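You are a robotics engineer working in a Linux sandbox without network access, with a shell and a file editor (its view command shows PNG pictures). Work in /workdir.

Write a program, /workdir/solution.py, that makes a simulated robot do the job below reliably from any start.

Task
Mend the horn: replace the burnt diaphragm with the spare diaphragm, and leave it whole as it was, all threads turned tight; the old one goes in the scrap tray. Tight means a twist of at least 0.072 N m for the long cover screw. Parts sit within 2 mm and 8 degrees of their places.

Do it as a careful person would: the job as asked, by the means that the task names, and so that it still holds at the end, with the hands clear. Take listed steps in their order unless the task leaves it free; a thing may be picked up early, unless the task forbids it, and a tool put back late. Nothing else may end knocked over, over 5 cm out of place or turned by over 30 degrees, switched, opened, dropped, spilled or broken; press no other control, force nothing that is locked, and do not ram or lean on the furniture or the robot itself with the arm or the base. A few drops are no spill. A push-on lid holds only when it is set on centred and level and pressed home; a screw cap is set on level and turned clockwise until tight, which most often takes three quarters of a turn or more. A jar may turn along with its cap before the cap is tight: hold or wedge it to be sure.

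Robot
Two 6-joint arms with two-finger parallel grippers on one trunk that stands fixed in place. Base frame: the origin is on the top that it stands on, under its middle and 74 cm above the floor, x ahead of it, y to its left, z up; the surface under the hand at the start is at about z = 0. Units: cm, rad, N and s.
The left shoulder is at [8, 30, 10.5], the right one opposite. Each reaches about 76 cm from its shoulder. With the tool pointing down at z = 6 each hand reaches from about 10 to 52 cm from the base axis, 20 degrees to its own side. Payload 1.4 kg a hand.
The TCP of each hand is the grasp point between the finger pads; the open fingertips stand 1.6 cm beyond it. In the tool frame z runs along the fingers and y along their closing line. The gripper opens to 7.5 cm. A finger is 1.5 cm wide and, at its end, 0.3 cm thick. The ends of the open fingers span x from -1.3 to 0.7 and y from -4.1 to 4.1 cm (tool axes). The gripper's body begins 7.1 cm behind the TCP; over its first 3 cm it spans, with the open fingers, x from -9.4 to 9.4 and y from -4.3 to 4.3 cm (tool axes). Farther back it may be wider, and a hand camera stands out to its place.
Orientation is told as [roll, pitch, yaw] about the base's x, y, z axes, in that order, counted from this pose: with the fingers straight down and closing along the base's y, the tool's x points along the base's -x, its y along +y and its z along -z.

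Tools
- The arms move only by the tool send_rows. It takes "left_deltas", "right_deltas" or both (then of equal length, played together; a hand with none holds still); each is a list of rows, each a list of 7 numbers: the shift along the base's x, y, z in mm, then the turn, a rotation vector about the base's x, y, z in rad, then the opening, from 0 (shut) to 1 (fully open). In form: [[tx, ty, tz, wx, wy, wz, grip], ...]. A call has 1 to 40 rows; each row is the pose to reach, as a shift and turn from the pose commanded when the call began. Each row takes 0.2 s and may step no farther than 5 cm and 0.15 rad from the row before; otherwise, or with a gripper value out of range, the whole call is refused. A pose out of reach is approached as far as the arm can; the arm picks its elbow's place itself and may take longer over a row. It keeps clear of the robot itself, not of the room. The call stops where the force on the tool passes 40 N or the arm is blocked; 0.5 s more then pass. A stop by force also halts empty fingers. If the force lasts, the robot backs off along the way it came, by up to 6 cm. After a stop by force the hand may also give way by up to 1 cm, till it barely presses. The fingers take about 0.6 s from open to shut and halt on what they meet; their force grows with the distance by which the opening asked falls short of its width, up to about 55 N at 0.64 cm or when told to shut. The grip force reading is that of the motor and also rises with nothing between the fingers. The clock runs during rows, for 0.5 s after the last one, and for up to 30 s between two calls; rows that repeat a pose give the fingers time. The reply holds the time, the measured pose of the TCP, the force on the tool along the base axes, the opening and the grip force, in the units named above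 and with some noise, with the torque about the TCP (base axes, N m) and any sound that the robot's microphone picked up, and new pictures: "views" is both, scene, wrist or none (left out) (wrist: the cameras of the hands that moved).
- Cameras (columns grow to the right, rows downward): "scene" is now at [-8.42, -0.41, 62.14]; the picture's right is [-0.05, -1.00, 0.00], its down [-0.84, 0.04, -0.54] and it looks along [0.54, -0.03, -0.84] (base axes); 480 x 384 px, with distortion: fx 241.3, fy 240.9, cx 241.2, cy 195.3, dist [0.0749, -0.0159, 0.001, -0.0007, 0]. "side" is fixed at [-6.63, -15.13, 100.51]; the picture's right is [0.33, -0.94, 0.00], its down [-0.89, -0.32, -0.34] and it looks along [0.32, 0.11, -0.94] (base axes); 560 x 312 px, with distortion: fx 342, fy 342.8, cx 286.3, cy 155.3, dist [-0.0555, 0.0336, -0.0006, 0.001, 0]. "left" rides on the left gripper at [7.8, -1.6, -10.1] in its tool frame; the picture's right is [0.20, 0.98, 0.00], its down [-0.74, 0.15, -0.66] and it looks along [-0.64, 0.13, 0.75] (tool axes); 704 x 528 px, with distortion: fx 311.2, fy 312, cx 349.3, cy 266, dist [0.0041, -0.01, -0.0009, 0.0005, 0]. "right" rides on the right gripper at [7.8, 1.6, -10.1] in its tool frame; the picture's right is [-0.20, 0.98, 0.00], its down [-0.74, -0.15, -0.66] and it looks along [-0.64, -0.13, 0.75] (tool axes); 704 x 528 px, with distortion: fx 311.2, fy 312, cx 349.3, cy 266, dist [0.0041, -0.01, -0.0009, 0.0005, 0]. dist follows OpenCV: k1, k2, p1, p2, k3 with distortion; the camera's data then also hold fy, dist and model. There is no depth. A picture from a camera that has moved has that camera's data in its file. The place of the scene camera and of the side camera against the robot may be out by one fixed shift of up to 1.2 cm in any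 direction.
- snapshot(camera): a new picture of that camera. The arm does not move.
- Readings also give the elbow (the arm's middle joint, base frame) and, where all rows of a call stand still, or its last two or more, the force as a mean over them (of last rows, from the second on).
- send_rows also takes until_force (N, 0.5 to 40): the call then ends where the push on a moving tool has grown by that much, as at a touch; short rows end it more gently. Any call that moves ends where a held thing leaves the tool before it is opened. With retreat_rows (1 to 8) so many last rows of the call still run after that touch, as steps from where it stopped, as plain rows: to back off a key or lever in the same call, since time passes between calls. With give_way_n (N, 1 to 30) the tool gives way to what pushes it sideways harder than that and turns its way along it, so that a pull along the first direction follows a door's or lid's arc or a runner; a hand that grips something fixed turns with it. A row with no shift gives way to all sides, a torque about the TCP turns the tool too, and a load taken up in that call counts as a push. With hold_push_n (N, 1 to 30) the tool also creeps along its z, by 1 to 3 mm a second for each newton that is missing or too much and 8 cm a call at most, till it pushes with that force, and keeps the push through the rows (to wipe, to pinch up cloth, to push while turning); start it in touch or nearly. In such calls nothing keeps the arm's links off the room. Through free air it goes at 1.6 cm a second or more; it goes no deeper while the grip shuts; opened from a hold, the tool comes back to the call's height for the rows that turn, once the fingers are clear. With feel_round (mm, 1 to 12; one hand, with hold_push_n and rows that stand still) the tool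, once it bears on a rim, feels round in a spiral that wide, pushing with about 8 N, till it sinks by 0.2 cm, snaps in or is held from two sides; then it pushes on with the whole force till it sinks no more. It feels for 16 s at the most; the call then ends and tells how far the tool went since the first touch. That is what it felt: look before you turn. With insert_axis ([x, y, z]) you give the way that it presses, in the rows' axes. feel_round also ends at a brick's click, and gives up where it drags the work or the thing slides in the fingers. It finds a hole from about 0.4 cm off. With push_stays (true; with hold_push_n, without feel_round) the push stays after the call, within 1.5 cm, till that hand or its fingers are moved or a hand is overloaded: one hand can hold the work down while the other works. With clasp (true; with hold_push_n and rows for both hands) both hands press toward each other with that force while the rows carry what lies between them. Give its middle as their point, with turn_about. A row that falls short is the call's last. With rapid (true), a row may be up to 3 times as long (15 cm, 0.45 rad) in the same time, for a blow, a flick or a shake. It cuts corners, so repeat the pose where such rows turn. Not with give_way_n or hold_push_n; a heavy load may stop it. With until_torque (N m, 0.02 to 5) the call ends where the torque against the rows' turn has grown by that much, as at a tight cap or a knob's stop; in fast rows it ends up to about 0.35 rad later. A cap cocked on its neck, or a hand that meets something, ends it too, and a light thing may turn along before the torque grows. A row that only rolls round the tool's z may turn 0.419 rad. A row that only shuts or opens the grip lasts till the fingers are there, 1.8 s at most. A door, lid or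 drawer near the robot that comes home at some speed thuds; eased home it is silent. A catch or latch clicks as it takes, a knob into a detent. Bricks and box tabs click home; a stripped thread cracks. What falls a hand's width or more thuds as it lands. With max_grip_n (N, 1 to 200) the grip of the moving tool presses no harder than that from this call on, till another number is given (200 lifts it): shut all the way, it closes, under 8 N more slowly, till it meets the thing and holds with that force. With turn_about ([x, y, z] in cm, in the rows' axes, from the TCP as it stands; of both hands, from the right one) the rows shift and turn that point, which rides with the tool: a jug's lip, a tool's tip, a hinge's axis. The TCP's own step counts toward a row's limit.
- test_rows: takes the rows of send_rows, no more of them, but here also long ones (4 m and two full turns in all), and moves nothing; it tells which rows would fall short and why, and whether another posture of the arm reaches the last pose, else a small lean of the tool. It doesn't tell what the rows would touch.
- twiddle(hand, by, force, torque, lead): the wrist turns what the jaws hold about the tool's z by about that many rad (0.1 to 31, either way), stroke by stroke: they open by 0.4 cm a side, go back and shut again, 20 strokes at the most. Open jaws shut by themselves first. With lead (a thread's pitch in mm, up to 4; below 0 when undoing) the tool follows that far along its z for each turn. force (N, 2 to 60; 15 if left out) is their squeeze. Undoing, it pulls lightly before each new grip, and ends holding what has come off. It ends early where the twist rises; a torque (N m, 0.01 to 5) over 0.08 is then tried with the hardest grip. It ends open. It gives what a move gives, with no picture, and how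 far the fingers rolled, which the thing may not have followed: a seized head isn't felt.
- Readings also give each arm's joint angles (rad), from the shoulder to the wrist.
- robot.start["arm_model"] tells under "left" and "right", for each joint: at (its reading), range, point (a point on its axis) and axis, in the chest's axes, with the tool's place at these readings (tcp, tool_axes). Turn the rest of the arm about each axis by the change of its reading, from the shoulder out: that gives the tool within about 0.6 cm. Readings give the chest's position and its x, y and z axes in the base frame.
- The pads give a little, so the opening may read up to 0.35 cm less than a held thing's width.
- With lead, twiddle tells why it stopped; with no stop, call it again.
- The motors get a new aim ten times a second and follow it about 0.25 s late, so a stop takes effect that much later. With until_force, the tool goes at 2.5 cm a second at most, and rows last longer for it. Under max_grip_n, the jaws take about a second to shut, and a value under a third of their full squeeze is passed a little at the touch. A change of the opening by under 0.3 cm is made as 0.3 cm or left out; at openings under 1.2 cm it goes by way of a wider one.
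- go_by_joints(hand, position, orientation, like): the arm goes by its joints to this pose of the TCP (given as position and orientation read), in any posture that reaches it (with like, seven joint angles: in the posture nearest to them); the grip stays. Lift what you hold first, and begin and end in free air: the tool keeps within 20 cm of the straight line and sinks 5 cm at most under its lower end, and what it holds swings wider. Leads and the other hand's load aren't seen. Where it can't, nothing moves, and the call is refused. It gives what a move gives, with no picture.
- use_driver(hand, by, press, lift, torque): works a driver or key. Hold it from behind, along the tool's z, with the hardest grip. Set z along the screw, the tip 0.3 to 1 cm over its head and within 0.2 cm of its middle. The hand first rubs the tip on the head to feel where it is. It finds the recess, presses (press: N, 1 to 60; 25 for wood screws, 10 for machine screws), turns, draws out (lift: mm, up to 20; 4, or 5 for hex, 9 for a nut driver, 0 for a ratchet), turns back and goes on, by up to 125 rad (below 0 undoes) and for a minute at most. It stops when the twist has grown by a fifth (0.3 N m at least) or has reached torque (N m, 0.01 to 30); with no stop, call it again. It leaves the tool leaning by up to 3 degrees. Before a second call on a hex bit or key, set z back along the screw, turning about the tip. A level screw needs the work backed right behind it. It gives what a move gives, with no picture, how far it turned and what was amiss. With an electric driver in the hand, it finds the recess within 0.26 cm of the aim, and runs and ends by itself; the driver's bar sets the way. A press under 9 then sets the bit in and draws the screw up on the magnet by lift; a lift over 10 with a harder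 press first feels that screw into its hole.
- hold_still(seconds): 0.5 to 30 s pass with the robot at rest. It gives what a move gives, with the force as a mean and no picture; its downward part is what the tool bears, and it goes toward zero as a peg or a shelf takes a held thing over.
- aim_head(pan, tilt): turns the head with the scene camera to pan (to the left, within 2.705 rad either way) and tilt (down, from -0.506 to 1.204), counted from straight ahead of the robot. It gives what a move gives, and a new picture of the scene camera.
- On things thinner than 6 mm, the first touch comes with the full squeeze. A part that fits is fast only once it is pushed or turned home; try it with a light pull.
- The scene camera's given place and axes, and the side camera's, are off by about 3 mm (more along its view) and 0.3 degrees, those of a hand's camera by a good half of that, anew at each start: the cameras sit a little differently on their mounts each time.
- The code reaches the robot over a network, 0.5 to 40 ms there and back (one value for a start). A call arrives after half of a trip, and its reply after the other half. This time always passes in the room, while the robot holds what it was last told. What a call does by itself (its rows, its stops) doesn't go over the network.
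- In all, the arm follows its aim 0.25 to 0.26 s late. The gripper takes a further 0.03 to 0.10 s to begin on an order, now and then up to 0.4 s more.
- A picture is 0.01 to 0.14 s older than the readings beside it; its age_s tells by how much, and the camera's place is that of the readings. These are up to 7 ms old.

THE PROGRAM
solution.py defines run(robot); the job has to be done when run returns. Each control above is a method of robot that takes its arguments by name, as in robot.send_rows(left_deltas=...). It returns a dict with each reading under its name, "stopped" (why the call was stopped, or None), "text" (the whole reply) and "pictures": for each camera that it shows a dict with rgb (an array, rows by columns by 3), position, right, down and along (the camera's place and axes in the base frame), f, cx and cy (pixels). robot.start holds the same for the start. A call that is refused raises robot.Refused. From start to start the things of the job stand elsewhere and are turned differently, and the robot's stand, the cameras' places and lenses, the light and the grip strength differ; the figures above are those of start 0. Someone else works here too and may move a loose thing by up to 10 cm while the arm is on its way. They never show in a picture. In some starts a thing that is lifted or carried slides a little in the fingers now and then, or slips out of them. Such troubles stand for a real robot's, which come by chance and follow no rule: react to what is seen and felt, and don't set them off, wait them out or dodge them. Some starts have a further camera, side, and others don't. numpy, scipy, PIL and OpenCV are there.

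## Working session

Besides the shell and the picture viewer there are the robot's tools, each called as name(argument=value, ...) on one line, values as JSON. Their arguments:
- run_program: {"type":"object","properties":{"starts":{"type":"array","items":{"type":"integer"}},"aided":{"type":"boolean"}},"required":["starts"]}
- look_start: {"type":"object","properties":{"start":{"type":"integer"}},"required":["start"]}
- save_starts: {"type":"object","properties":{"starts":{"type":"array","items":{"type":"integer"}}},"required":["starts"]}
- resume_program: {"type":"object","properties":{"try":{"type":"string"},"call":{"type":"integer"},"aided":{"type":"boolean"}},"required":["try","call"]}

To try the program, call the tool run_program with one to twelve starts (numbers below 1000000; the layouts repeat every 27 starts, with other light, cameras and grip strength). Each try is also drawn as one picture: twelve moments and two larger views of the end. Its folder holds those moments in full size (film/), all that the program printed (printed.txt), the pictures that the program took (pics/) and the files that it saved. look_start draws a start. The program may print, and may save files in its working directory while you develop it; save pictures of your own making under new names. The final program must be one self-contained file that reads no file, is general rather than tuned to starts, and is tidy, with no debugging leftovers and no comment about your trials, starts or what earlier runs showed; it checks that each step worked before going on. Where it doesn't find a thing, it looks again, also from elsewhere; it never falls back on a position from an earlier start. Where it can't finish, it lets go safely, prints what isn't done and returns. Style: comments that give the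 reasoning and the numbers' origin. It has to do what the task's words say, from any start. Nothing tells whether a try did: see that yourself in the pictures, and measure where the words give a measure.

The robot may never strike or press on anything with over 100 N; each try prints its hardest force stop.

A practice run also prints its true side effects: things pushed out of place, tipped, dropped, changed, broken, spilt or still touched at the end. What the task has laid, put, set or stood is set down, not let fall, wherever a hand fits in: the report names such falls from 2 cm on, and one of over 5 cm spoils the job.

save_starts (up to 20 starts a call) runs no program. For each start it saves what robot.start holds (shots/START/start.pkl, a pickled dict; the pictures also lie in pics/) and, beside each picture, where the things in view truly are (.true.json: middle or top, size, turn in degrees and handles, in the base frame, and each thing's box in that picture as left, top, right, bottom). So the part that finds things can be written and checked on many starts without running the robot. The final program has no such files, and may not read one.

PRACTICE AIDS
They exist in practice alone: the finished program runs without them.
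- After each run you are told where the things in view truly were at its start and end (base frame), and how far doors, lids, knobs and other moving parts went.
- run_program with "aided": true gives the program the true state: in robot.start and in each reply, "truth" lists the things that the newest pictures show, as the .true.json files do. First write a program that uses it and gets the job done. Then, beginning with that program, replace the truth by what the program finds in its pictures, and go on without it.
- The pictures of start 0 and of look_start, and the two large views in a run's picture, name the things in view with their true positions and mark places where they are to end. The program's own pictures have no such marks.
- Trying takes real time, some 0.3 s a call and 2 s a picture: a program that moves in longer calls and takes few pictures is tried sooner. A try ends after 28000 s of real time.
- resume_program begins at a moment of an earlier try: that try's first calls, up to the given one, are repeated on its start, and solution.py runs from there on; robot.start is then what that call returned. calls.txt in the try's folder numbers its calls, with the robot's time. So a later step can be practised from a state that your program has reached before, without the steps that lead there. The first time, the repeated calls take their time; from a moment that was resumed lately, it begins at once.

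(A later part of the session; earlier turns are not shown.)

```bash
cd /workdir && cat src/a_head.py && cat src/g_job.py src/h_run.py
```

```text
import collections
import contextlib
import itertools

import cv2
import numpy as np
from scipy.spatial.distance import cdist


# ---------------------------------------------------------------- geometry
# Poses are 4 x 4 matrices; lengths are in cm and angles in rad throughout.

UP = np.array([0., 0., 1.])


def rot(w):
    return cv2.Rodrigues(np.array(w, float))[0]


def rotvec(R):
    sine = np.array([R[2, 1] - R[1, 2], R[0, 2] - R[2, 0], R[1, 0] - R[0, 1]]) / 2
    size = np.linalg.norm(sine)
    angle = np.arctan2(size, (np.trace(R) - 1) / 2)
    return sine * angle / max(size, 1e-12) if angle < 3 else cv2.Rodrigues(np.array(R))[0].ravel()


def frame(R=np.eye(3), p=(0, 0, 0)):
    T = np.eye(4)
    T[:3, :3], T[:3, 3] = R, p
    return T


def shift(x=0., y=0., z=0.):
    return frame(p=(x, y, z))


def upright(p, yaw=0.):
    return frame(rot(yaw * UP), p)


def turned(yaw):
    return upright(0 * UP, yaw)


def inv(T):
    return frame(T[:3, :3].T, -T[:3, :3].T @ T[:3, 3])


def apply(T, points):
    return np.asarray(points, float) @ T[:3, :3].T + T[:3, 3]


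def nudge(T, d):
    """T shifted by d[:3] and turned by d[3:], both in its own axes."""
    return T @ frame(rot(d[3:]), d[:3])


def gap(A, B):
    """The nudge that takes A to B."""
    D = inv(A) @ B
    return np.r_[D[:3, 3], rotvec(D[:3, :3])]


def blend(A, B, share):
    return nudge(A, share * gap(A, B))


def yaw_of(T):
    return np.arctan2(T[1, 0], T[0, 0])


def heading_of(hand):
    return np.arctan2(-hand[0, 1], hand[1, 1])


def wrap(angle):
    return (angle + np.pi) % (2 * np.pi) - np.pi


def circle(radius, count):
    """That many points (x, y) spread evenly round a circle, the first on the x axis."""
    angles = np.linspace(0, 2 * np.pi, count, endpoint=False)
    return radius * np.c_[np.cos(angles), np.sin(angles)]


def hand_pose(p, heading, tilt):
    """TCP at p, closing line level, fingers leaning by tilt from straight down toward heading."""
    return frame(rot(heading * UP) @ rot([0, -tilt, 0]) @ np.diag([-1., 1., -1.]), p)


# ---------------------------------------------------------------- the driver and the job

# The hand holds the driver upright by its body, leaning by 55 degrees so as to reach high enough.
HOLD = hand_pose([.5, 0, 15.8], 0, np.radians(55))
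WEIGHT = 3.1                # of the driver, from the wrist's force reading
TIGHT, LOOSE = 10.7, 11.1   # the height of a screw's head in either state
RECESS = .3                 # how far the tip sinks into a head
PUSH = 21                   # N; a quarter more than the table's friction needs to hold the horn against the clutch


class Job(Fitter):
    """The steps of the repair. The right hand works the driver while the left hand's camera watches."""

    def __init__(self, robot):
        super().__init__(robot)
        self.stood = None       # the driver's pose in the block before it was taken
        self.mouth = None       # the right arm's readings, the hold and the block's pose as the tip left the hole
        self.anchor = None      # the right arm's readings as the tip came to rest in a screw
        self.swung = np.eye(4)  # how far the driver has moved the horn

    def upright_at(self, tip, yaw):
        """The right hand's pose that has the driver upright with its tip there."""
        return upright(tip, yaw) @ inv(self.driver.local)

    def holster_yaw(self, height):
        """The driver's turn with its tip at that height in the block: up high the hand can't turn far."""
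        bearing = self.right.bearing(self.hole())
        swing = wrap(yaw_of(self.block.pose @ self.stood) - bearing)
        return bearing + np.interp(height, (1.4, 7), (swing, np.clip(swing, -.35, .35)))

    def hole(self):
        return apply(self.block.pose, STAND)

    def before_driver(self, back):
        """The hand drawn back that far from its hold, and raised to keep its camera off the arm's shoulder.

        The driver spins freely in its hole, so where the hand can't face it squarely the fingers will turn it.
        """
        for turn in sorted(np.linspace(-.6, .6, 13), key=abs):
            far, near = (self.driver.pose @ turned(turn) @ shift(x=-way, z=.55 * way) @ HOLD for way in (7, back))
            if self.right.reach(far) is not None:
                return near
        raise GiveUp('the driver is out of reach')

    def take_driver(self):
        arm, driver = self.right, self.driver
        for _ in range(3):
            self.inspect(self.block, arm)
            self.travel(arm, self.before_driver(7))
            self.see(arm, self.block)
            self.see_turn(arm, driver, (0, 0), 90)
            self.travel(arm, self.before_driver(7))
            for back in (3.5, 0, None):
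                if driver not in self.see(arm, self.block, driver):
                    break
                if back is not None:
                    arm.go(self.before_driver(back))
            else:
                arm.settle(self.before_driver(0), (.15, .15, .15), .02)
                arm.grip(0, max_grip_n=200)
                if abs(arm.width - 4.16) < .3:
                    break
                arm.grip(7.5)
            arm.go(self.before_driver(7))
        else:
            raise GiveUp('the driver could not be gripped')
        self.stood = driver.local = driver.local @ turned(heading_of(arm.pose) - yaw_of(driver.pose))
        self.take(arm, driver)
        self.see(arm, driver, self.block)
        place = driver.pose[:2, 3]
        arm.forces['weight'] = (apply(driver.local, 15.5 * UP), WEIGHT * UP)
        for height in (2, 4, 6.3, 9.5):
            arm.go(self.upright_at([*place, height], self.holster_yaw(height)), pace=1)
            if height == 6.3:
                self.mouth = arm.q, driver.local, self.block.pose
        self.see(arm, driver)

    def check_driver(self):
        """Look how the driver sits in the fingers now. Its flat sides only let it slide and swing between them."""
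        self.driver.loosen([.1, .02, .1, .003, .015, .003], in_fingers=True)
        self.see(self.right, self.driver)

    def over_screw(self, k, height, offset=(0, 0)):
        tip = apply(self.horn.pose, [*BOLTS[k] + offset, height])
        return self.upright_at(tip, self.right.bearing(tip))

    def tip_from(self, k):
        """Where the driver's tip is: sideways from screw k, and over the table."""
        return apply(inv(self.horn.pose), self.driver.pose[:3, 3]) - [*BOLTS[k], 0]

    def watchpoints(self, k):
        """Two readings of the left arm, the nearer first, that show screw k from well apart."""
        middle, points = apply(self.horn.pose, [*BOLTS[k] / 2, 0]), []
        for swings in ((.35, .2, 0), (-.7, -.55, -.4)):
            for back, swing in itertools.product((14, 17), swings):
                facing = upright(middle, self.left.bearing(middle) + swing)
                q = self.left.reach(facing @ hand_pose([-back, 0, 17], 0, np.pi / 4))
                if q is not None and self.room(self.left, [q])[0] > 3:
                    points.append(q)
                    break
        if not points:
            raise GiveUp('the left hand has no room to watch the driver')
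        return sorted(points, key=lambda q: abs(q - self.left.q).max())

    def watch(self):
        """Refine the horn's and the driver's poses by the left hand's camera; False if either is missed."""
        view = self.picture(self.left)
        return self.fit(view, self.left, self.horn) and self.fit(view, self.left, self.driver)

    def press(self, *forces):
        """Bear down with each force in turn, by aims that lead the anchor by the joints' give."""
        arm, aims = self.right, []
        for force in forces:
            arm.forces['press'] = (self.driver.local[:3, 3], -force * UP)
            aims.append(self.anchor + arm.trim + arm.strain(self.anchor))
        arm.send(aims)
        # The friction takes a varying part of the force, and so the give varies.
        arm.loosen(.0015)

    def aim_driver(self, k, height, offset):
        """Bring the tip to that height over screw k; False if the horn or the driver isn't seen."""
        arm = self.right
        self.travel(arm, self.over_screw(k, 12.8))
        self.check_driver()
        for number, q in enumerate(self.watchpoints(k)):
            self.travel(self.left, q)
            if not self.watch():
                return False
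            if number == 0:
                arm.go(self.over_screw(k, height + .2, offset), pace=.8)
        for _ in range(3):
            arm.settle(self.over_screw(k, height, offset), (.05, .05, .25), .025, self.driver.local[:3, 3])
            if not self.watch():
                return False
            if np.linalg.norm(self.tip_from(k)[:2] - offset) < .08:
                break
        return True

    def on_screw(self, k, within, low, high):
        """Whether the tip is seen within that distance of screw k, in a head that stands between those heights."""
        seen, tip = self.watch(), self.tip_from(k)
        return seen and np.linalg.norm(tip[:2]) < within and low < tip[2] + RECESS < high

    def run_motor(self, forces):
        """Bear down till the clutch clicks; True if it did, None if the tip slipped off."""
        start = self.driver.pose[:3, 3]
        for force in forces:
            self.press(force, force)
            if 'click' in self.right.reply['text']:
                return True
            # The arm's give alone shifts the reckoned tip by up to 1.3 cm; off the head it runs on past 2.
            if np.linalg.norm((self.driver.pose[:3, 3] - start) * [1, 1, .5]) > 1.8:
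                return None
        return False

    def sink_tip(self, k):
        """Lower the tip into screw k and lean on it lightly."""
        self.right.dip(TIGHT - RECESS - .05 - self.tip_from(k)[2], self.driver.local[:3, 3])
        self.anchor = self.right.q
        self.press(2, 4, 4)

    def run_driver(self, k, tighten):
        """Run the motor with the tip in screw k; True if the screw is then tight, or loose."""
        # The motor starts at about 8 N and needs some 4 s for the screw's 4 mm of thread. Going in,
        # the screw draws away from the tip, and the harder push also keeps the horn from turning along.
        clicked = self.run_motor((7, 10, 13, *([17] + [PUSH] * 11 if tighten else [15] * 5)))
        if clicked:
            # The clutch lets go at about 0.6 N m. Some of that twist stays in the wrist and would jam the tip.
            self.anchor = self.anchor + 1.6 * (self.right.q - self.anchor) * [0, 0, 0, 0, 1, 1]
        self.press(*[17] * tighten, 13, 10, 7, 5, 5)
        # The push shifts the screw and the cover by their play, about a millimetre each.
        if not tighten:
            return clicked is False and self.on_screw(k, .45, LOOSE - .2, LOOSE + .2)
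        # The clutch only clicks on a screw that holds, and that one is tight unless its head still stands high.
        clicked = clicked or 'click' in self.right.reply['text']
        return not self.on_screw(k, .45, TIGHT + .2, LOOSE + .4) and clicked

    def draw_tip(self, k):
        """Ease off and lift the tip out of screw k, with a light tug if it sticks."""
        self.press(3, 0, 0)
        for _ in range(3):
            if self.right.dip(12.3 - self.tip_from(k)[2], self.driver.local[:3, 3]) < .7:
                break
            self.anchor = self.right.q
            self.press(-1, -2, 0, 0)

    def drive(self, k, tighten):
        """Run screw k in till it is tight, or out till it is free."""
        low = high = LOOSE if tighten else TIGHT
        offset = np.zeros(2)
        for _ in range(9):
            if not self.aim_driver(k, LOOSE + .35, offset):
                self.park_driver()
                self.inspect(self.horn, self.left)
                continue
            before = self.horn.pose
            self.sink_tip(k)
            # Till the bit has turned into the cross, it may stand nearly as high as the head.
            landed = self.on_screw(k, .25, low - .25, high + RECESS - .05)
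            # The tip strays much the same way each time it comes down, so the next aim allows for that.
            offset = np.clip(.6 * (offset - self.tip_from(k)[:2]), -.2, .2)
            done = landed and self.run_driver(k, tighten)
            self.draw_tip(k)
            # Any knock on the tip starts the motor for a moment. With a tight screw, that swings the horn round.
            self.see_turn(self.left, self.horn, BOLTS[k], 180)
            self.swung = self.swung @ inv(before) @ self.horn.pose
            if done:
                return
            low, high = TIGHT if landed else low, LOOSE
        raise GiveUp(f'screw {k + 1} is missing or could not be turned')

    def drive_all(self, tighten):
        self.inspect(self.horn, self.left)
        self.travel(self.left, self.watchpoints(0)[0])
        for k in (2, 0, 1):
            self.drive(k, tighten)
        self.park_driver()

    def park_driver(self):
        self.travel(self.right, self.upright_at([25, -33, 14], -.15))

    def drives_in(self):
        """Whether the way bar's green end is pushed in, which leaves the red end standing out."""
        view = self.picture(self.right)
        label, shares = labels(view), []
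        for colour, side in (('green', 1), ('red', -1)):
            end = [[-.4, side * y, BAR + z] for y in (2.35, 2.55, 2.75) for z in (-.25, 0, .25)]
            u, v = view.pixel(apply(inv(view.pose) @ self.driver.pose, end)).round().astype(int).T
            shares.append(np.mean(label[v.clip(0, len(label) - 1), u] == list(MATERIALS).index(colour)))
        return shares[1] > shares[0]

    def reverse_driver(self):
        """Push the way bar's green end in with the shut fingers of the left hand."""
        left, driver = self.left, self.driver

        def poke(y):
            return driver.pose @ hand_pose([0, y, BAR - .1], -np.pi / 2, 1.3) @ shift(z=-1.9)

        # Here, above everything on the table, the bar points at the left arm and both arms have room.
        self.stand_back(left)
        self.travel(self.right, self.upright_at([26, -14, 15], .45))
        for _ in range(4):
            self.check_driver()
            if self.drives_in():
                break
            self.travel(left, poke(12))
            left.grip(7.5)
            self.see(left, driver)
            left.grip(0, max_grip_n=20)
            left.go(poke(5))
            self.see(left, driver)
            left.settle(poke(4), (.15, .15, .15), .04, 1.9 * UP)
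            # The soft arms give by about 2 cm before the bar snaps over.
            away = poke(12)
            for pose in [poke(y) for y in np.arange(3.2, -.5, -.6)]:
                left.go(pose, pace=.5)
                if 'click' in left.reply['text']:
                    break
            left.go(away)
            left.trim[:] = 0
        else:
            raise GiveUp('the driver could not be set to drive in')
        left.grip(7.5)
        self.park_driver()

    def return_driver(self):
        """Stand the driver in its hole again, feeling for the hole with the tip."""
        arm, driver = self.right, self.driver
        self.inspect(self.block, arm)
        self.check_driver()
        # Going back to the readings at which the tip left the hole cancels the arm's errors.
        q, local, block = self.mouth
        moved = np.linalg.norm(self.hole() - apply(block, STAND)) > 1
        place = (self.hole() if moved else apply(arm.truly(q)[0], local[:3, 3]))[:2]
        self.travel(arm, self.upright_at([*place, 9.5], self.holster_yaw(9.5)))
        self.check_driver()
        # The hole takes a tip that is 3 mm off, so tries 4 mm apart leave no gaps.
        tip = driver.local[:3, 3]
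        for offset in [(0, 0), *circle(.4, 6), *circle(.8, 12)]:
            entry = self.upright_at([*place + offset, 6.8], self.holster_yaw(7))
            arm.settle(arm.above(entry, .9, tip), (.1, .1, .25), .025, tip)
            arm.dip(5.6 - driver.pose[2, 3], tip)
            if driver.pose[2, 3] < 6.2:
                break
            arm.dip(7.8 - driver.pose[2, 3], tip)
        else:
            raise GiveUp('the hole in the tool block was not found')
        place = driver.pose[:2, 3]
        for height in (4, 2.5, 1.4):
            arm.go(self.upright_at([*place, height], self.holster_yaw(height)), pace=.8)
        # A push on the tip starts the motor, so it is let go just short of the hole's bottom.
        arm.dip(STAND[2] + .2 - driver.pose[2, 3], tip)
        if driver.pose[2, 3] > 2:
            raise GiveUp('the driver does not go down into its hole')
        away = self.before_driver(7)
        driver.hand_to(self.block)
        arm.let_go(7.5)
        arm.go(away)

    def handle(self, part, attempt):
        """Persist at a part; if the left hand alone can't get at it, the right one parts with the driver to help."""
        try:
            self.persist(part, attempt)
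        except GiveUp:
            if part.holder is not None:
                raise
            self.return_driver()
            self.persist(part, attempt)
            self.take_driver()
            self.park_driver()

    def open_horn(self):
        for part in (self.ring, self.burnt):
            part.put(shift(z=PARTS[part.name].seat), [.1, .1, .02, .003, .003, .03], self.horn)
        for _ in range(2):
            with contextlib.suppress(HeldDown):
                return self.handle(self.cover, self.park_part)
            self.drive_all(False)
        self.handle(self.cover, self.park_part)

    def close_horn(self):
        # Only in its place do the screws drop into their threads, so a cover that they hold needs no second try.
        with contextlib.suppress(HeldDown):
            self.handle(self.cover, self.install)

    def straighten_horn(self):
        """If the driver has swung the horn by over 15 degrees or 2.5 cm, slide it back by its cover."""
        arm, horn, cover = self.left, self.horn, self.cover
        home = horn.pose @ inv(self.swung)
        for _ in range(7):
            miss = gap(horn.pose, home)
            if abs(miss[5]) < .26 and np.linalg.norm(miss[:2]) < 2.5:
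                return
            # The hand turns by 0.9 rad at most, as far to one side of its arm as to the other.
            goal = blend(horn.pose, home, .9 / max(abs(miss[5]), .9))
            heading = arm.bearing(horn.pose[:3, 3]) - yaw_of(blend(horn.pose, goal, .5))
            options = [(arm, heading + swing, tilt) for swing in (0, -.3, .3) for tilt in (.6, .75)]
            grips = [grip for grip in self.grips(cover, options, cover.pose)
                     if arm.reach(shift(z=4) @ goal @ cover.local @ grip.pose) is not None]
            if grips and self.approach(cover, grips[0]):
                arm.grip(0, max_grip_n=40)
                arm.held, arm.held_width = horn, arm.width
                horn.hand_to(arm)
                with contextlib.suppress(Dropped):
                    for share in (1 / 3, 1 / 2, 1):
                        arm.go(blend(horn.pose, goal, share) @ inv(horn.local), pace=1)
                horn.put(upright([*horn.pose[:2, 3], 0], yaw_of(horn.pose)), FLAT + NUDGE)
                arm.let_go(7.5)
            arm.dip(3)
            self.inspect(horn, arm)
        raise GiveUp('the horn could not be slid back')

    def put_down(self, arm):
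        """Lay what a hand holds on a free spot of the table; the driver is laid on its side."""
        thing = arm.held
        rest = frame(rot([0, 1.5, 0]), 2.5 * UP) @ shift(z=-16) if thing is self.driver else np.eye(4)
        for spot, turn in itertools.product(self.spots(self.ring), (0, .8, -.8, 1.5, -1.5)):
            place = upright(spot, arm.bearing(spot) - heading_of(inv(thing.local)) + turn) @ rest
            q = arm.reach(shift(z=3) @ place @ inv(thing.local))
            if q is not None and self.room(arm, [q])[0] > 2:
                self.travel(arm, q)
                arm.dip(-3.3)
                break
        thing.hand_to(None)
        arm.let_go(7.5)
        arm.dip(5)

    def free_hand(self, arm):
        if arm.held is self.driver:
            with contextlib.suppress(GiveUp):
                self.return_driver()
        if arm.held:
            self.put_down(arm)

    def clear_hands(self):
        for arm in self.arms:
            self.travel(arm, arm.folded(0))

    def steps(self):
        return [
            ('find the things', self.survey),
            ('lay the spare diaphragm ready', lambda: self.persist(self.spare, self.make_ready)),
            ('take the driver', self.take_driver),
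            ('undo the cover screws', lambda: self.drive_all(False)),
            ('take off the cover', self.open_horn),
            ('take out the ring', lambda: self.handle(self.ring, self.park_part)),
            ('lay the burnt diaphragm in the scrap tray', lambda: self.handle(self.burnt, self.scrap)),
            ('put in the spare diaphragm', lambda: self.handle(self.spare, self.install)),
            ('put in the ring', lambda: self.handle(self.ring, self.install)),
            ('put on the cover', self.close_horn),
            ('set the driver to drive in', self.reverse_driver),
            ('tighten the cover screws', lambda: self.drive_all(True)),
            ('put the driver back', self.return_driver),
            ('set the horn straight', self.straighten_horn),
            ('take the hands away', self.clear_hands)]


def run(robot):
    job = Job(robot)
    steps = job.steps()
    for number, (_, step) in enumerate(steps):
        try:
            step()
        except (GiveUp, robot.Refused, np.linalg.LinAlgError) as trouble:
            print(f'Stopped: {trouble}. Not done:', '; '.join(name for name, _ in steps[number:]))
            break
    else:
        return
    for arm in job.arms:
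        with contextlib.suppress(GiveUp, robot.Refused):
            job.free_hand(arm)
            job.travel(arm, arm.folded(0))
```

```bash
cd /workdir && cat src/f_parts.py
```

```text
# ---------------------------------------------------------------- handling the horn's parts

# seat: height of its underside in the horn. grip: height of the pinch on it; the fingers end 0.85 cm
# lower, just above what lies beneath. hover: height over the seat at which it touches nothing yet.
# The weights (N) are reckoned from how far the wrist gives under each.
Part = collections.namedtuple('Part', 'seat grip width opening squeeze hover weight')
DIAPHRAGM = Part(PLATE, 1.37, 5.4, 7.5, 15, .7, .1)
PARTS = {'cover': Part(PLATE, 3.45, 3.9, 5.4, 20, 1.05, .9), 'ring': Part(9., 1.1, 5.4, 7.5, 15, .5, .3),
         'burnt diaphragm': DIAPHRAGM, 'spare diaphragm': DIAPHRAGM}

# A way to hold a part: the arm, and the pose of its hand in the part's axes.
Grip = collections.namedtuple('Grip', 'arm pose')


class Fitter(Bench):
    """Moves parts between the horn and the table."""

    def __init__(self, robot):
        super().__init__(robot)
        self.failed = []    # (arm, pose of its hand) of each grip that went wrong
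        self.blocked = []   # the spots where a part could not be lowered to the table
        self.knocked = False    # whether something has fallen since the parts in the horn were looked at
        self.lifted = False     # whether the cover has been lifted before
        self.higher = 0         # by how much the next grip is raised after one that went too deep

    def seat_of(self, part):
        return self.horn.pose @ shift(z=PARTS[part.name].seat)

    def cramped(self, place):
        """Whether a place is so near an arm's foot that the robot's guard may refuse a grip there."""
        return min(arm.range_of(place) for arm in self.arms) < 21

    def opening(self, part, place):
        return PARTS[part.name].width + 1 if self.cramped(place) else PARTS[part.name].opening

    def space(self, part, grip, place):
        """The room round the open hand at a part in that place, and on its way down.

        It is -1 if the hand can't reach there, or if its fingers would close on something else too.
        """
        arm, pose, opening = grip.arm, place @ grip.pose, self.opening(part, place)
        swept = apply(pose, [PINCH + [0, side * width, 0] for side in (-.5, .5)
                             for width in np.linspace(PARTS[part.name].width, opening, 3)])
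        if abs(wrap(heading_of(pose) - arm.bearing(pose[:3, 3]))) > 1.8 or np.min(self.gaps(swept, part)) < .6:
            return -1
        low = arm.reach(pose)
        high = None if low is None else arm.solve(shift(z=5) @ pose, low)
        if high is None:
            return -1
        hand = hand_spheres(arm.mirror, opening, False)
        return self.room(arm, np.linspace(low, high, 3), hand, [part, *self.making_way(arm)]).min()

    def grips(self, part, options, place, needed=.7):
        """The grips (arm, heading, tilt) of options for which there is room with the part in that place.

        The roomiest come first, but those like one that has failed come last.
        """
        def failures(grip):
            return sum(arm is grip.arm and np.linalg.norm(gap(place @ grip.pose, pose) * np.repeat([1, 10], 3)) < 3
                       for arm, pose in self.failed)

        grips = [Grip(arm, hand_pose((PARTS[part.name].grip + self.higher) * UP, heading, tilt) @ shift(*-PINCH))
                 for arm, heading, tilt in options]
        rated = [(min(self.space(part, grip, place), 2), grip) for grip in grips]
        rated.sort(key=lambda pair: 5 * failures(pair[1]) - pair[0])
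        return [grip for space, grip in rated if space > needed]

    def permitted(self, part, grips):
        """Those of the grips that the robot's guard allows where the part lies."""
        if not self.cramped(part.pose):
            return grips
        for arm in self.arms:
            self.stand_back(arm)
            if not arm.held:
                arm.grip(self.opening(part, part.pose))
        return [grip for grip in grips if grip.arm.permits(part.pose @ grip.pose)]

    def horn_heading(self):
        """The left hand's heading at the horn: straight from its arm, but well off the diaphragm's tabs."""
        return np.clip(self.left.bearing(self.horn.pose[:3, 3]) - yaw_of(self.horn.pose), -1.3, -.9)

    def horn_grips(self, part, place, needed=.7):
        """The left hand's grips on a part in that place that also serve at the horn."""
        # Leaning more reaches farther, but brings the hand's camera within 1.5 cm of the table.
        lean = np.interp(self.left.range_of(self.horn.pose), (52, 57), (.6, .76))
        options = [(self.left, self.horn_heading() + swing, lean) for swing in (0, -.1, .1, -.2, .2)]
        return [grip for grip in self.grips(part, options, place, needed)
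                if self.left.reach(shift(z=5) @ self.seat_of(part) @ grip.pose) is not None]

    def any_grips(self, part, arms):
        """The grips by which a part can be lifted from where it lies."""
        if part.holder is self.horn:
            return self.horn_grips(part, part.pose)
        # Closing within 40 degrees of the line of a diaphragm's tabs would meet the tabs.
        headings = [a for a in np.radians(range(0, 360, 15)) if part not in self.diaphragms or abs(np.sin(a)) > .64]
        options = []
        for arm, tilt in itertools.product(arms, (.3, .1, .6, .75, -.2, -.4)):
            ahead = arm.bearing(part.pose[:3, 3]) - yaw_of(part.pose)
            options += [(arm, heading, tilt) for heading in sorted(headings, key=lambda a: abs(wrap(a - ahead)))]
        return self.permitted(part, self.grips(part, options, part.pose))

    def spots(self, part):
        """Free places on the table in easy reach of the left hand, the roomier and nearer first."""
        foot = self.left.points[0] * [1, 1, 0]
        spots = np.array([foot + radius * np.array([np.cos(a), np.sin(a), 0])
                          for radius in range(26, 47, 4) for a in np.arange(-1.5, .9, .1)])
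        gaps = [self.left_end - spots[:, 1], *(solid.distance(spots) for solid in FIXTURES + self.blocked)]
        for thing in self.known(part):
            gaps += [solid.distance(apply(inv(thing.pose), spots)) for solid in thing.solids]
            if thing is self.tray or thing.name in PARTS and thing.holder is None:
                # The hand's camera needs the 14 cm before each thing that the hand has yet to visit.
                toward = (foot - thing.pose[:3, 3]) / np.linalg.norm(foot - thing.pose[:3, 3])
                gaps.append(cdist(spots, thing.pose[:3, 3] + np.outer([6, 10, 14], toward)).min(1) - 2.5)
        free = np.min(gaps, 0) - abs(part.corners[:, :2]).max()
        cost = .1 * np.linalg.norm(spots - part.pose[:3, 3], axis=1) - np.minimum(free, 4)
        usable = (free > 1.5) & (spots[:, 0] < self.back() - 6)
        return [spots[k] for k in np.argsort(cost) if usable[k] and not self.cramped(upright(spots[k]))]

    def waiting_place(self, part, grips):
        """One of the grips, and a place for a part from which the left hand can later put it into the horn.

        If no single move turns it far enough, this gives one that turns it part of the way.
        """
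        spots = self.spots(part)[:40]
        for needed, turns in ((1.9, (0, .35, -.35, .7, -.7)), (1.1, (0, .35, -.35, .7, -.7, 1.4, -1.4, 2.1, -2.1))):
            for turn, spot in itertools.product(turns, spots):
                place = upright(spot, self.left.bearing(spot) - self.horn_heading() + turn)
                if abs(turn) > 1 or self.horn_grips(part, place, needed):
                    for grip in grips:
                        if self.space(part, grip, place) > needed:
                            return grip, place
        raise GiveUp(f'there is no room to move the {part.name}')

    def approach(self, part, grip):
        """Bring the open fingers round a part, looking on the way; False if that doesn't come off."""
        arm = grip.arm
        self.stand_back(arm.other)
        self.travel(arm, arm.above(part.pose @ grip.pose, 5))
        arm.grip(self.opening(part, part.pose))
        for rise in (2, .2, None):
            if part not in self.see(arm, *self.sights(part)):
                return False
            if rise is not None:
                arm.go(arm.above(part.pose @ grip.pose, rise), pace=.8)
                if arm.reply['stopped']:
                    return False
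        arm.settle(part.pose @ grip.pose, (.15, .15, .1), .025)
        return np.linalg.norm(gap(arm.pose, part.pose @ grip.pose)[:3]) < .5

    def sights(self, part):
        return [self.horn, part] if part.holder is self.horn else [part]

    def pick(self, part, grip):
        """Take a part and lift it clear; False if it wasn't where expected or wasn't caught."""
        arm, size, holder, opening = grip.arm, PARTS[part.name], part.holder, self.opening(part, part.pose)
        held_down = False
        if self.approach(part, grip):
            arm.grip(0, max_grip_n=size.squeeze)
            if abs(arm.width - size.width) < .35:
                self.take(arm, part)
                arm.forces['weight'] = (part.local[:3, 3], size.weight * UP)
                if self.comes_free(arm, holder):
                    return True
                arm.dip(size.seat - part.pose[2, 3])
                part.hand_to(holder)
                held_down = part is self.cover
            arm.let_go(opening)
        arm.dip(3)
        if held_down:
            raise HeldDown('a screw holds the cover down')
        self.failed.append((arm, part.pose @ grip.pose))
        arm.grip(7.5)
        return False

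    def comes_free(self, arm, holder):
        """Lift the held part off the table or off its holder; False if it stays down or brings another along."""
        if holder and arm.held is self.cover and not self.cover_comes_free():
            return False
        arm.dip(3)
        self.check_load(arm, *[holder] * bool(holder))
        too_deep = holder and arm.held is self.ring and self.diaphragm_hangs()
        self.higher = self.higher + .15 if too_deep else 0
        return not too_deep

    def diaphragm_hangs(self):
        """Whether the fingertips have reached below the lifted ring and hold the diaphragm as well."""
        view = self.picture(self.left)
        horn, ring = (inv(view.pose) @ thing.pose for thing in (self.horn, self.ring))
        hanging, lying = (Fit(view, BURNT, T, np.diag(np.repeat([.1, .02], 3) ** 2), [(HORN, horn), (RING, ring)])
                          for T in (ring @ shift(z=PLATE - PARTS['ring'].seat), horn @ shift(z=PLATE)))
        # Over 0.6 of a lying diaphragm's outline shows, and an empty seat fits under 0.2 of it.
        return lying.share < .35 < hanging.share

    def cover_comes_free(self):
        """Lift the cover a little. If a screw holds, it stays down, tilts, or drags the light horn along."""
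        if self.lifted:
            return self.tug()
        before, self.lifted = self.horn.pose, True
        if self.left.dip(1.6) > .7 or not self.check_load(self.left, self.horn):
            return False
        lift = gap(self.seat_of(self.cover), self.cover.pose)
        return lift[2] > .8 and np.linalg.norm(lift[3:5]) < .15 and np.linalg.norm(gap(before, self.horn.pose)[:3]) < .5

    def tug(self):
        """Pull on the cover till it rises. Screws that have dropped back into their threads hold with 6 to 12 N."""
        arm, start = self.left, self.left.q
        arm.grip(0, max_grip_n=50)
        for force in np.arange(1.5, 15, 1.5):
            arm.forces['tug'] = (self.cover.local[:3, 3], force * UP)
            arm.send([start + arm.trim + arm.strain(start)] * 3)
            risen = self.cover.pose[2, 3] > PLATE + 1.5
            if risen:
                break
        del arm.forces['tug']
        arm.grip(0, max_grip_n=PARTS['cover'].squeeze)
        self.horn.loosen(NUDGE)
        return risen

    def take(self, arm, thing):
        """The fingers have closed on a thing, which moves it a little."""
        arm.held, arm.held_width = thing, arm.width
        self.fallen.pop(thing, None)
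        thing.hand_to(arm)
        thing.loosen([.1, .1, .05, .02, .02, .03])

    def check_load(self, arm, *others):
        """Look how the held part sits in the fingers now; gives those of the others that were seen."""
        view, part = self.picture(arm), arm.held
        part.loosen(SLIDE, in_fingers=True)
        self.fit(view, arm, part)
        return [thing for thing in others if self.fit(view, arm, thing)]

    def set_down(self, arm, place):
        """Stand the held part on the table or in the tray; False, and still held, if it doesn't come down."""
        part = arm.held
        self.travel(arm, arm.above(place @ inv(part.local), 4.5))
        self.check_load(arm)
        arm.go(arm.above(place @ inv(part.local), 1.2))
        # Aiming 2.5 mm too low makes sure of the touch and presses with a newton or two.
        if arm.dip(place[2, 3] - part.pose[2, 3] - .25) > 1:
            self.blocked.append(Drum('table', 2, (0, 1), place[:2, 3]))
            arm.dip(3.5)
            return False
        part.put(upright([*part.pose[:2, 3], place[2, 3]], yaw_of(part.pose)), FLAT + [.4, .4, 0, 0, 0, .03])
        arm.let_go(self.opening(part, place), gently=True)
        arm.dip(3.5)
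        self.see(arm, part)
        arm.grip(7.5)
        return True

    def sits(self, part):
        """Whether a part is within 1.6 mm of its seat, level to 2 degrees and turned by less than 5.

        The task allows 2 mm and 8 degrees; the rest is left for the camera's error.
        """
        miss = gap(self.seat_of(part), part.pose)
        turn = 0 if part is self.ring else abs(miss[5])
        return np.linalg.norm(miss[:3]) < .16 and np.linalg.norm(miss[3:5]) < .035 and turn < .09

    def screw_play(self):
        """How far the held cover's screws hang off the middles of their lugs, on the mean of those that show."""
        view, offsets = self.picture(self.left), []
        self.fit(view, self.left, self.cover)
        # A head rests flat on its lug, whose bore is 1.1 mm wider all round than the screw.
        T, doubt = inv(self.left.mount) @ self.cover.local, np.diag(np.square([.05, .05, .01, .001, .001, .001]))
        for place in [T @ shift(*at, LUG) for at in BOLTS]:
            fit = Fit(view, SCREW_HEAD, place, doubt, [(SHELL, T)])
            if fit.share > .6 and fit.count > 40:
                offsets.append(gap(place, fit.pose)[:2].clip(-.11, .11))
        return np.mean(offsets, 0) if offsets else np.zeros(2)

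    def hover(self, part, rise, aside=(0, 0)):
        """The left hand's pose that has a part that far over its seat: the cover level, the others ready to dip."""
        seated = self.seat_of(part) @ shift(*aside) @ inv(part.local)
        if part is self.cover:
            return shift(z=rise) @ seated
        # As the wrist gives, a dip ends about 0.8 mm farther out than it is aimed.
        short = rot(heading_of(seated) * UP) @ [-.08, 0, 0]
        return self.left.above(shift(*short) @ seated, rise, part.local[:3, 3])

    def line_up(self, part):
        """Bring the held part just over its seat; False if the horn is lost from sight on the way."""
        arm, low = self.left, PARTS[part.name].hover
        self.travel(arm, self.hover(part, 5))
        # On the way down the hand overshoots by 3 mm, and by as much again with its first correction.
        for rise in (2.8, low + (.65 if part is self.cover else .3), None):
            if not self.check_load(arm, self.horn):
                return False
            if rise is not None:
                arm.go(self.hover(part, rise), pace=.8)
        # A screw that meets its hole a millimetre off may spring out, so the cover is aimed by its screws.
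        aside, within = (-self.screw_play(), (.035, .035, .2)) if part is self.cover else ((0, 0), (.06, .06, .12))
        for _ in range(4):
            arm.settle(self.hover(part, low, aside), within, .012, part.local[:3, 3])
            if len(self.see(arm, self.horn, part)) < 2:
                return False
            miss = np.linalg.norm((part.pose - self.hover(part, low, aside) @ part.local)[:2, 3])
            if miss < 1.5 * within[0]:
                break
        return miss < .15

    def seat(self, part):
        """Set the held part into the horn and let go; True if it then sits in its place."""
        arm, size = self.left, PARTS[part.name]
        for _ in range(3):
            if self.line_up(part):
                break
            arm.dip(size.seat + 5 - part.pose[2, 3])
            self.inspect(self.horn, arm)
        else:
            raise GiveUp(f'the {part.name} could not be lined up with the horn')
        # The cover's screws hang 5 mm out of it. Held while they enter their threads, it wrenches them aside,
        # so it is let go with their tips just over the holes, and they guide it home.
        if part is not self.cover:
            arm.dip(size.seat - .05 - part.pose[2, 3], part.local[:3, 3])
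        part.put(upright(size.seat * UP, yaw_of(inv(self.horn.pose) @ part.pose)), np.repeat([.15, .03], 3), self.horn)
        if part is self.cover:
            arm.release(size.opening)
        else:
            arm.let_go(size.opening, gently=True)
        arm.dip(3)
        seen = self.see(arm, self.horn, part)
        arm.grip(7.5)
        return len(seen) == 2 and self.sits(part)

    def nearest_arms(self, part):
        return sorted((arm for arm in self.arms if not arm.held), key=lambda arm: arm.range_of(part.pose))

    def inspect_neighbours(self, part):
        """Look again at what stands close beside a part."""
        for thing in self.known(part):
            away = np.linalg.norm((thing.pose - part.pose)[:2, 3])
            if thing.holder is None and 3.5 < away < abs(thing.corners[:, :2]).max() + 8:
                with contextlib.suppress(GiveUp):
                    self.inspect(thing, *self.nearest_arms(thing))

    def persist(self, part, attempt):
        """Repeat an attempt at a part till it works, finding the part anew each time."""
        for again in range(9):
            if part.holder is self.horn and (again or self.knocked) and not self.in_horn(part):
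                self.recover(part)
            if part.holder is None:
                self.inspect(part, *self.nearest_arms(part))
                # A fall or a failed grip may have pushed other things too.
                if self.knocked or self.failed:
                    self.inspect_neighbours(part)
            try:
                if attempt(part):
                    return
            except Dropped as trouble:
                print(f'{trouble}; looking for it')
                self.recover(part)
        raise GiveUp(f'the {part.name} could not be moved')

    def recover(self, part):
        """A part has fallen. Unless it is seen in the horn, the search for it begins on the table beneath."""
        holder, pose = part.holder, part.pose
        fell, beneath = inv(self.horn.pose) @ pose, upright([*pose[:2, 3], 0], yaw_of(pose))
        part.put(beneath, ASLANT)
        self.fallen[part], self.knocked = pose, True
        if holder in self.arms:
            holder.let_go(7.5)
            holder.dip(3)
        # The horn's top reaches 5 cm out, and the hand may have gone on by as much before it stopped.
        if np.linalg.norm(fell[:2, 3]) > 10 or not self.find_in_horn(part, fell):
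            part.put(beneath, ASLANT + [2, 2, 0, 0, 0, .3])

    def find_in_horn(self, part, fell):
        """Whether a part that fell from that pose over the horn is seen in its seat or near it."""
        for share in (0, .5, 1):
            place = upright([*share * fell[:2, 3].clip(-4, 4), PARTS[part.name].seat], yaw_of(fell))
            part.put(place, ASLANT + [.7, .7, 0, 0, 0, .2], self.horn)
            if self.in_horn(part):
                return True
        return False

    def in_horn(self, part):
        """Look at the horn; True if a part is seen about where it is thought to lie in it."""
        self.inspect(self.horn, self.left)
        view = self.picture(self.left)
        # The ring's outline also fits the diaphragm, but then comes out far lower than its seat.
        return (self.fit(view, self.left, part) and part.local[2, 3] > PARTS[part.name].seat - .25
                and not self.mistaken(view, part, inv(self.left.pose @ self.left.mount) @ part.pose))

    def park_part(self, part):
        """Move a part to where it can wait for the left hand."""
        grip, place = self.waiting_place(part, self.any_grips(part, self.nearest_arms(part)))
        if not self.pick(part, grip):
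            return False
        while not self.set_down(grip.arm, place):
            place = self.waiting_place(part, [grip])[1]
        return True

    def make_ready(self, part):
        """True if the left hand can take a part the right way round for the horn; else it is moved."""
        if not self.cramped(part.pose) and self.horn_grips(part, part.pose, 1):
            return True
        self.park_part(part)
        return False

    def in_tray(self, part):
        return abs(gap(self.tray.pose, part.pose)[:2]).max() < 4.5

    def scrap(self, part):
        """Lay a part in the middle of the scrap tray."""
        self.inspect(self.tray, self.left)
        grips = self.any_grips(part, [self.left])
        if not grips:
            # It may have slipped into the tray and lie too near a wall for the fingers.
            return self.in_tray(part)
        if not self.pick(part, grips[0]):
            return False
        for _ in range(3):
            self.inspect(self.tray, self.left)
            floor = apply(self.tray.pose, .4 * UP)
            places = [upright(floor, self.left.bearing(floor) - heading_of(grips[0].pose) + turn)
                      for turn in (0, .3, -.3, .6, -.6)]
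            if self.set_down(self.left, max(places, key=lambda place: min(self.space(part, grips[0], place), 1.3))):
                return self.in_tray(part)
        raise GiveUp(f'the {part.name} does not come down into the tray')

    def install(self, part):
        """Put a part into the horn."""
        beneath = {self.ring: self.spare, self.cover: self.ring}.get(part)
        if part.holder is None and beneath and self.knocked:
            self.knocked = False
            if not self.in_horn(beneath):
                self.recover(beneath)
            if not self.sits(beneath):
                self.persist(beneath, self.install)
            return False
        if part.holder is None and not self.make_ready(part):
            return False
        grips = self.horn_grips(part, part.pose)
        return bool(grips) and self.pick(part, grips[0]) and self.seat(part)
```

```bash
cd /workdir && ls runs | tail -8; for d in runs/097*; do echo "== $d"; cut -c1-170 $d/printed.txt | head -60; done | head -150
```

```text
096_start367
096_start368
097_start114
097_start305
097_start309
097_start346
097_start351
097_start354
== runs/097_start114
[undo] calls 97 swung 0
[lift] 146 True cover z 1.6 horn tilt 0
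[lift] 173 False cover z 0.4 horn tilt 0
FAILED GiveUp('the horn can not be seen well')
== runs/097_start305
[undo] calls 98 swung 0
[lift] 147 True cover z 1.6 horn tilt 0
[lift] 177 False cover z 0.4 horn tilt 0
FAILED GiveUp('screw 3 is missing or could not be turned')
== runs/097_start309
[undo] calls 102 swung -0
[lift] 152 True cover z 1.6 horn tilt 0
[lift] 180 False cover z 0.4 horn tilt 0
FAILED GiveUp('the right hand can not reach [43.2 10.8 29.3]')
== runs/097_start346
[undo] calls 93 swung 0
[lift] 143 True cover z 1.7 horn tilt 0
[lift] 172 False cover z 0.4 horn tilt 0
FAILED GiveUp('the horn can not be seen well')
== runs/097_start351
[undo] calls 104 swung 0
[lift] 152 True cover z 1.7 horn tilt 0
[lift] 183 False cover z 0.4 horn tilt 0
FAILED GiveUp('screw 3 is missing or could not be turned')
== runs/097_start354
[undo] calls 101 swung -0
[lift] 151 True cover z 1.3 horn tilt 0
[lift] 183 False cover z 0.4 horn tilt 0
FAILED GiveUp('screw 3 is missing or could not be turned')
```

```bash
cd /workdir && ls runs/097_start305 runs/097_start305/film; cat dev/exp_undo.py 2>/dev/null | head -60; cat dev/lg.sh; W=170 bash dev/lg.sh 097_start305 170 240
```

```text
runs/097_start305:
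calls.txt
film
film.png
fits
log.txt
pics
printed.txt
s0.pkl
s2.pkl
s3.pkl
s4.pkl
sends.jsonl
solution.py

runs/097_start305/film:
00_0s.png
01_21s.png
02_58s.png
03_74s.png
04_104s.png
05_129s.png
06_163s.png
07_201s.png
08_252s.png
09_297s.png
10_374s.png
11_463s.png
import harness
from harness import *
from exp_seat import truth,est
class Done(Exception): pass
def run(robot,cycles):
    ccf=Job.cover_comes_free; out=sys.stdout; left=[cycles]
    def say(*a): print(*a); print(*a,file=out,flush=True)
    def free(job):
        job.lifted=False; r=ccf(job); t=truth(job)
        say('[lift]',job.robot.n,r,'cover z',t['cover'] and t['cover'][2],'horn tilt',true_of(job.robot.last,'horn')['tilt'])
        if r and left[0]:
            left[0]-=1; job.left.dip(.3); job.left.opening=5.4/7.5; job.left.send([job.left.aim]*3); job.left.dip(2.5); job.left.grip(0)
        return r
    Job.cover_comes_free=free
    da=Job.drive_all
    def drive_all(job,t):
        n=job.robot.n; da(job,t); say('[undo] calls',job.robot.n-n,'swung %.0f'%np.degrees(yaw_of(job.swung)))
    Job.drive_all=drive_all
    with open('log.txt','w',buffering=1) as f, contextlib.redirect_stdout(f):
        job=Job(Rec(robot))
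        try:
            for k in (0,2,3,4): save(job,'s%d.pkl'%k); print('=== STEP',k,'call',job.robot.n); job.steps()[k][1]()
            job.inspect(job.horn,job.left); t=true_of(job.robot.last,'ring'); say('ring',t and (t['centre'],t['tilt']))
        except Exception as e: say('FAILED',repr(e)); print(traceback.format_exc())
# usage: lg.sh RUN [from-step] [to-step]  brief log
f=/workdir/runs/$1/log.txt; [ -f $f ] || f=/workdir/runs/$1/printed.txt
sed -n "/=== STEP ${2:-0} /,/=== STEP ${3:-99} /p" $f | cut -c1-${W:-170}
```

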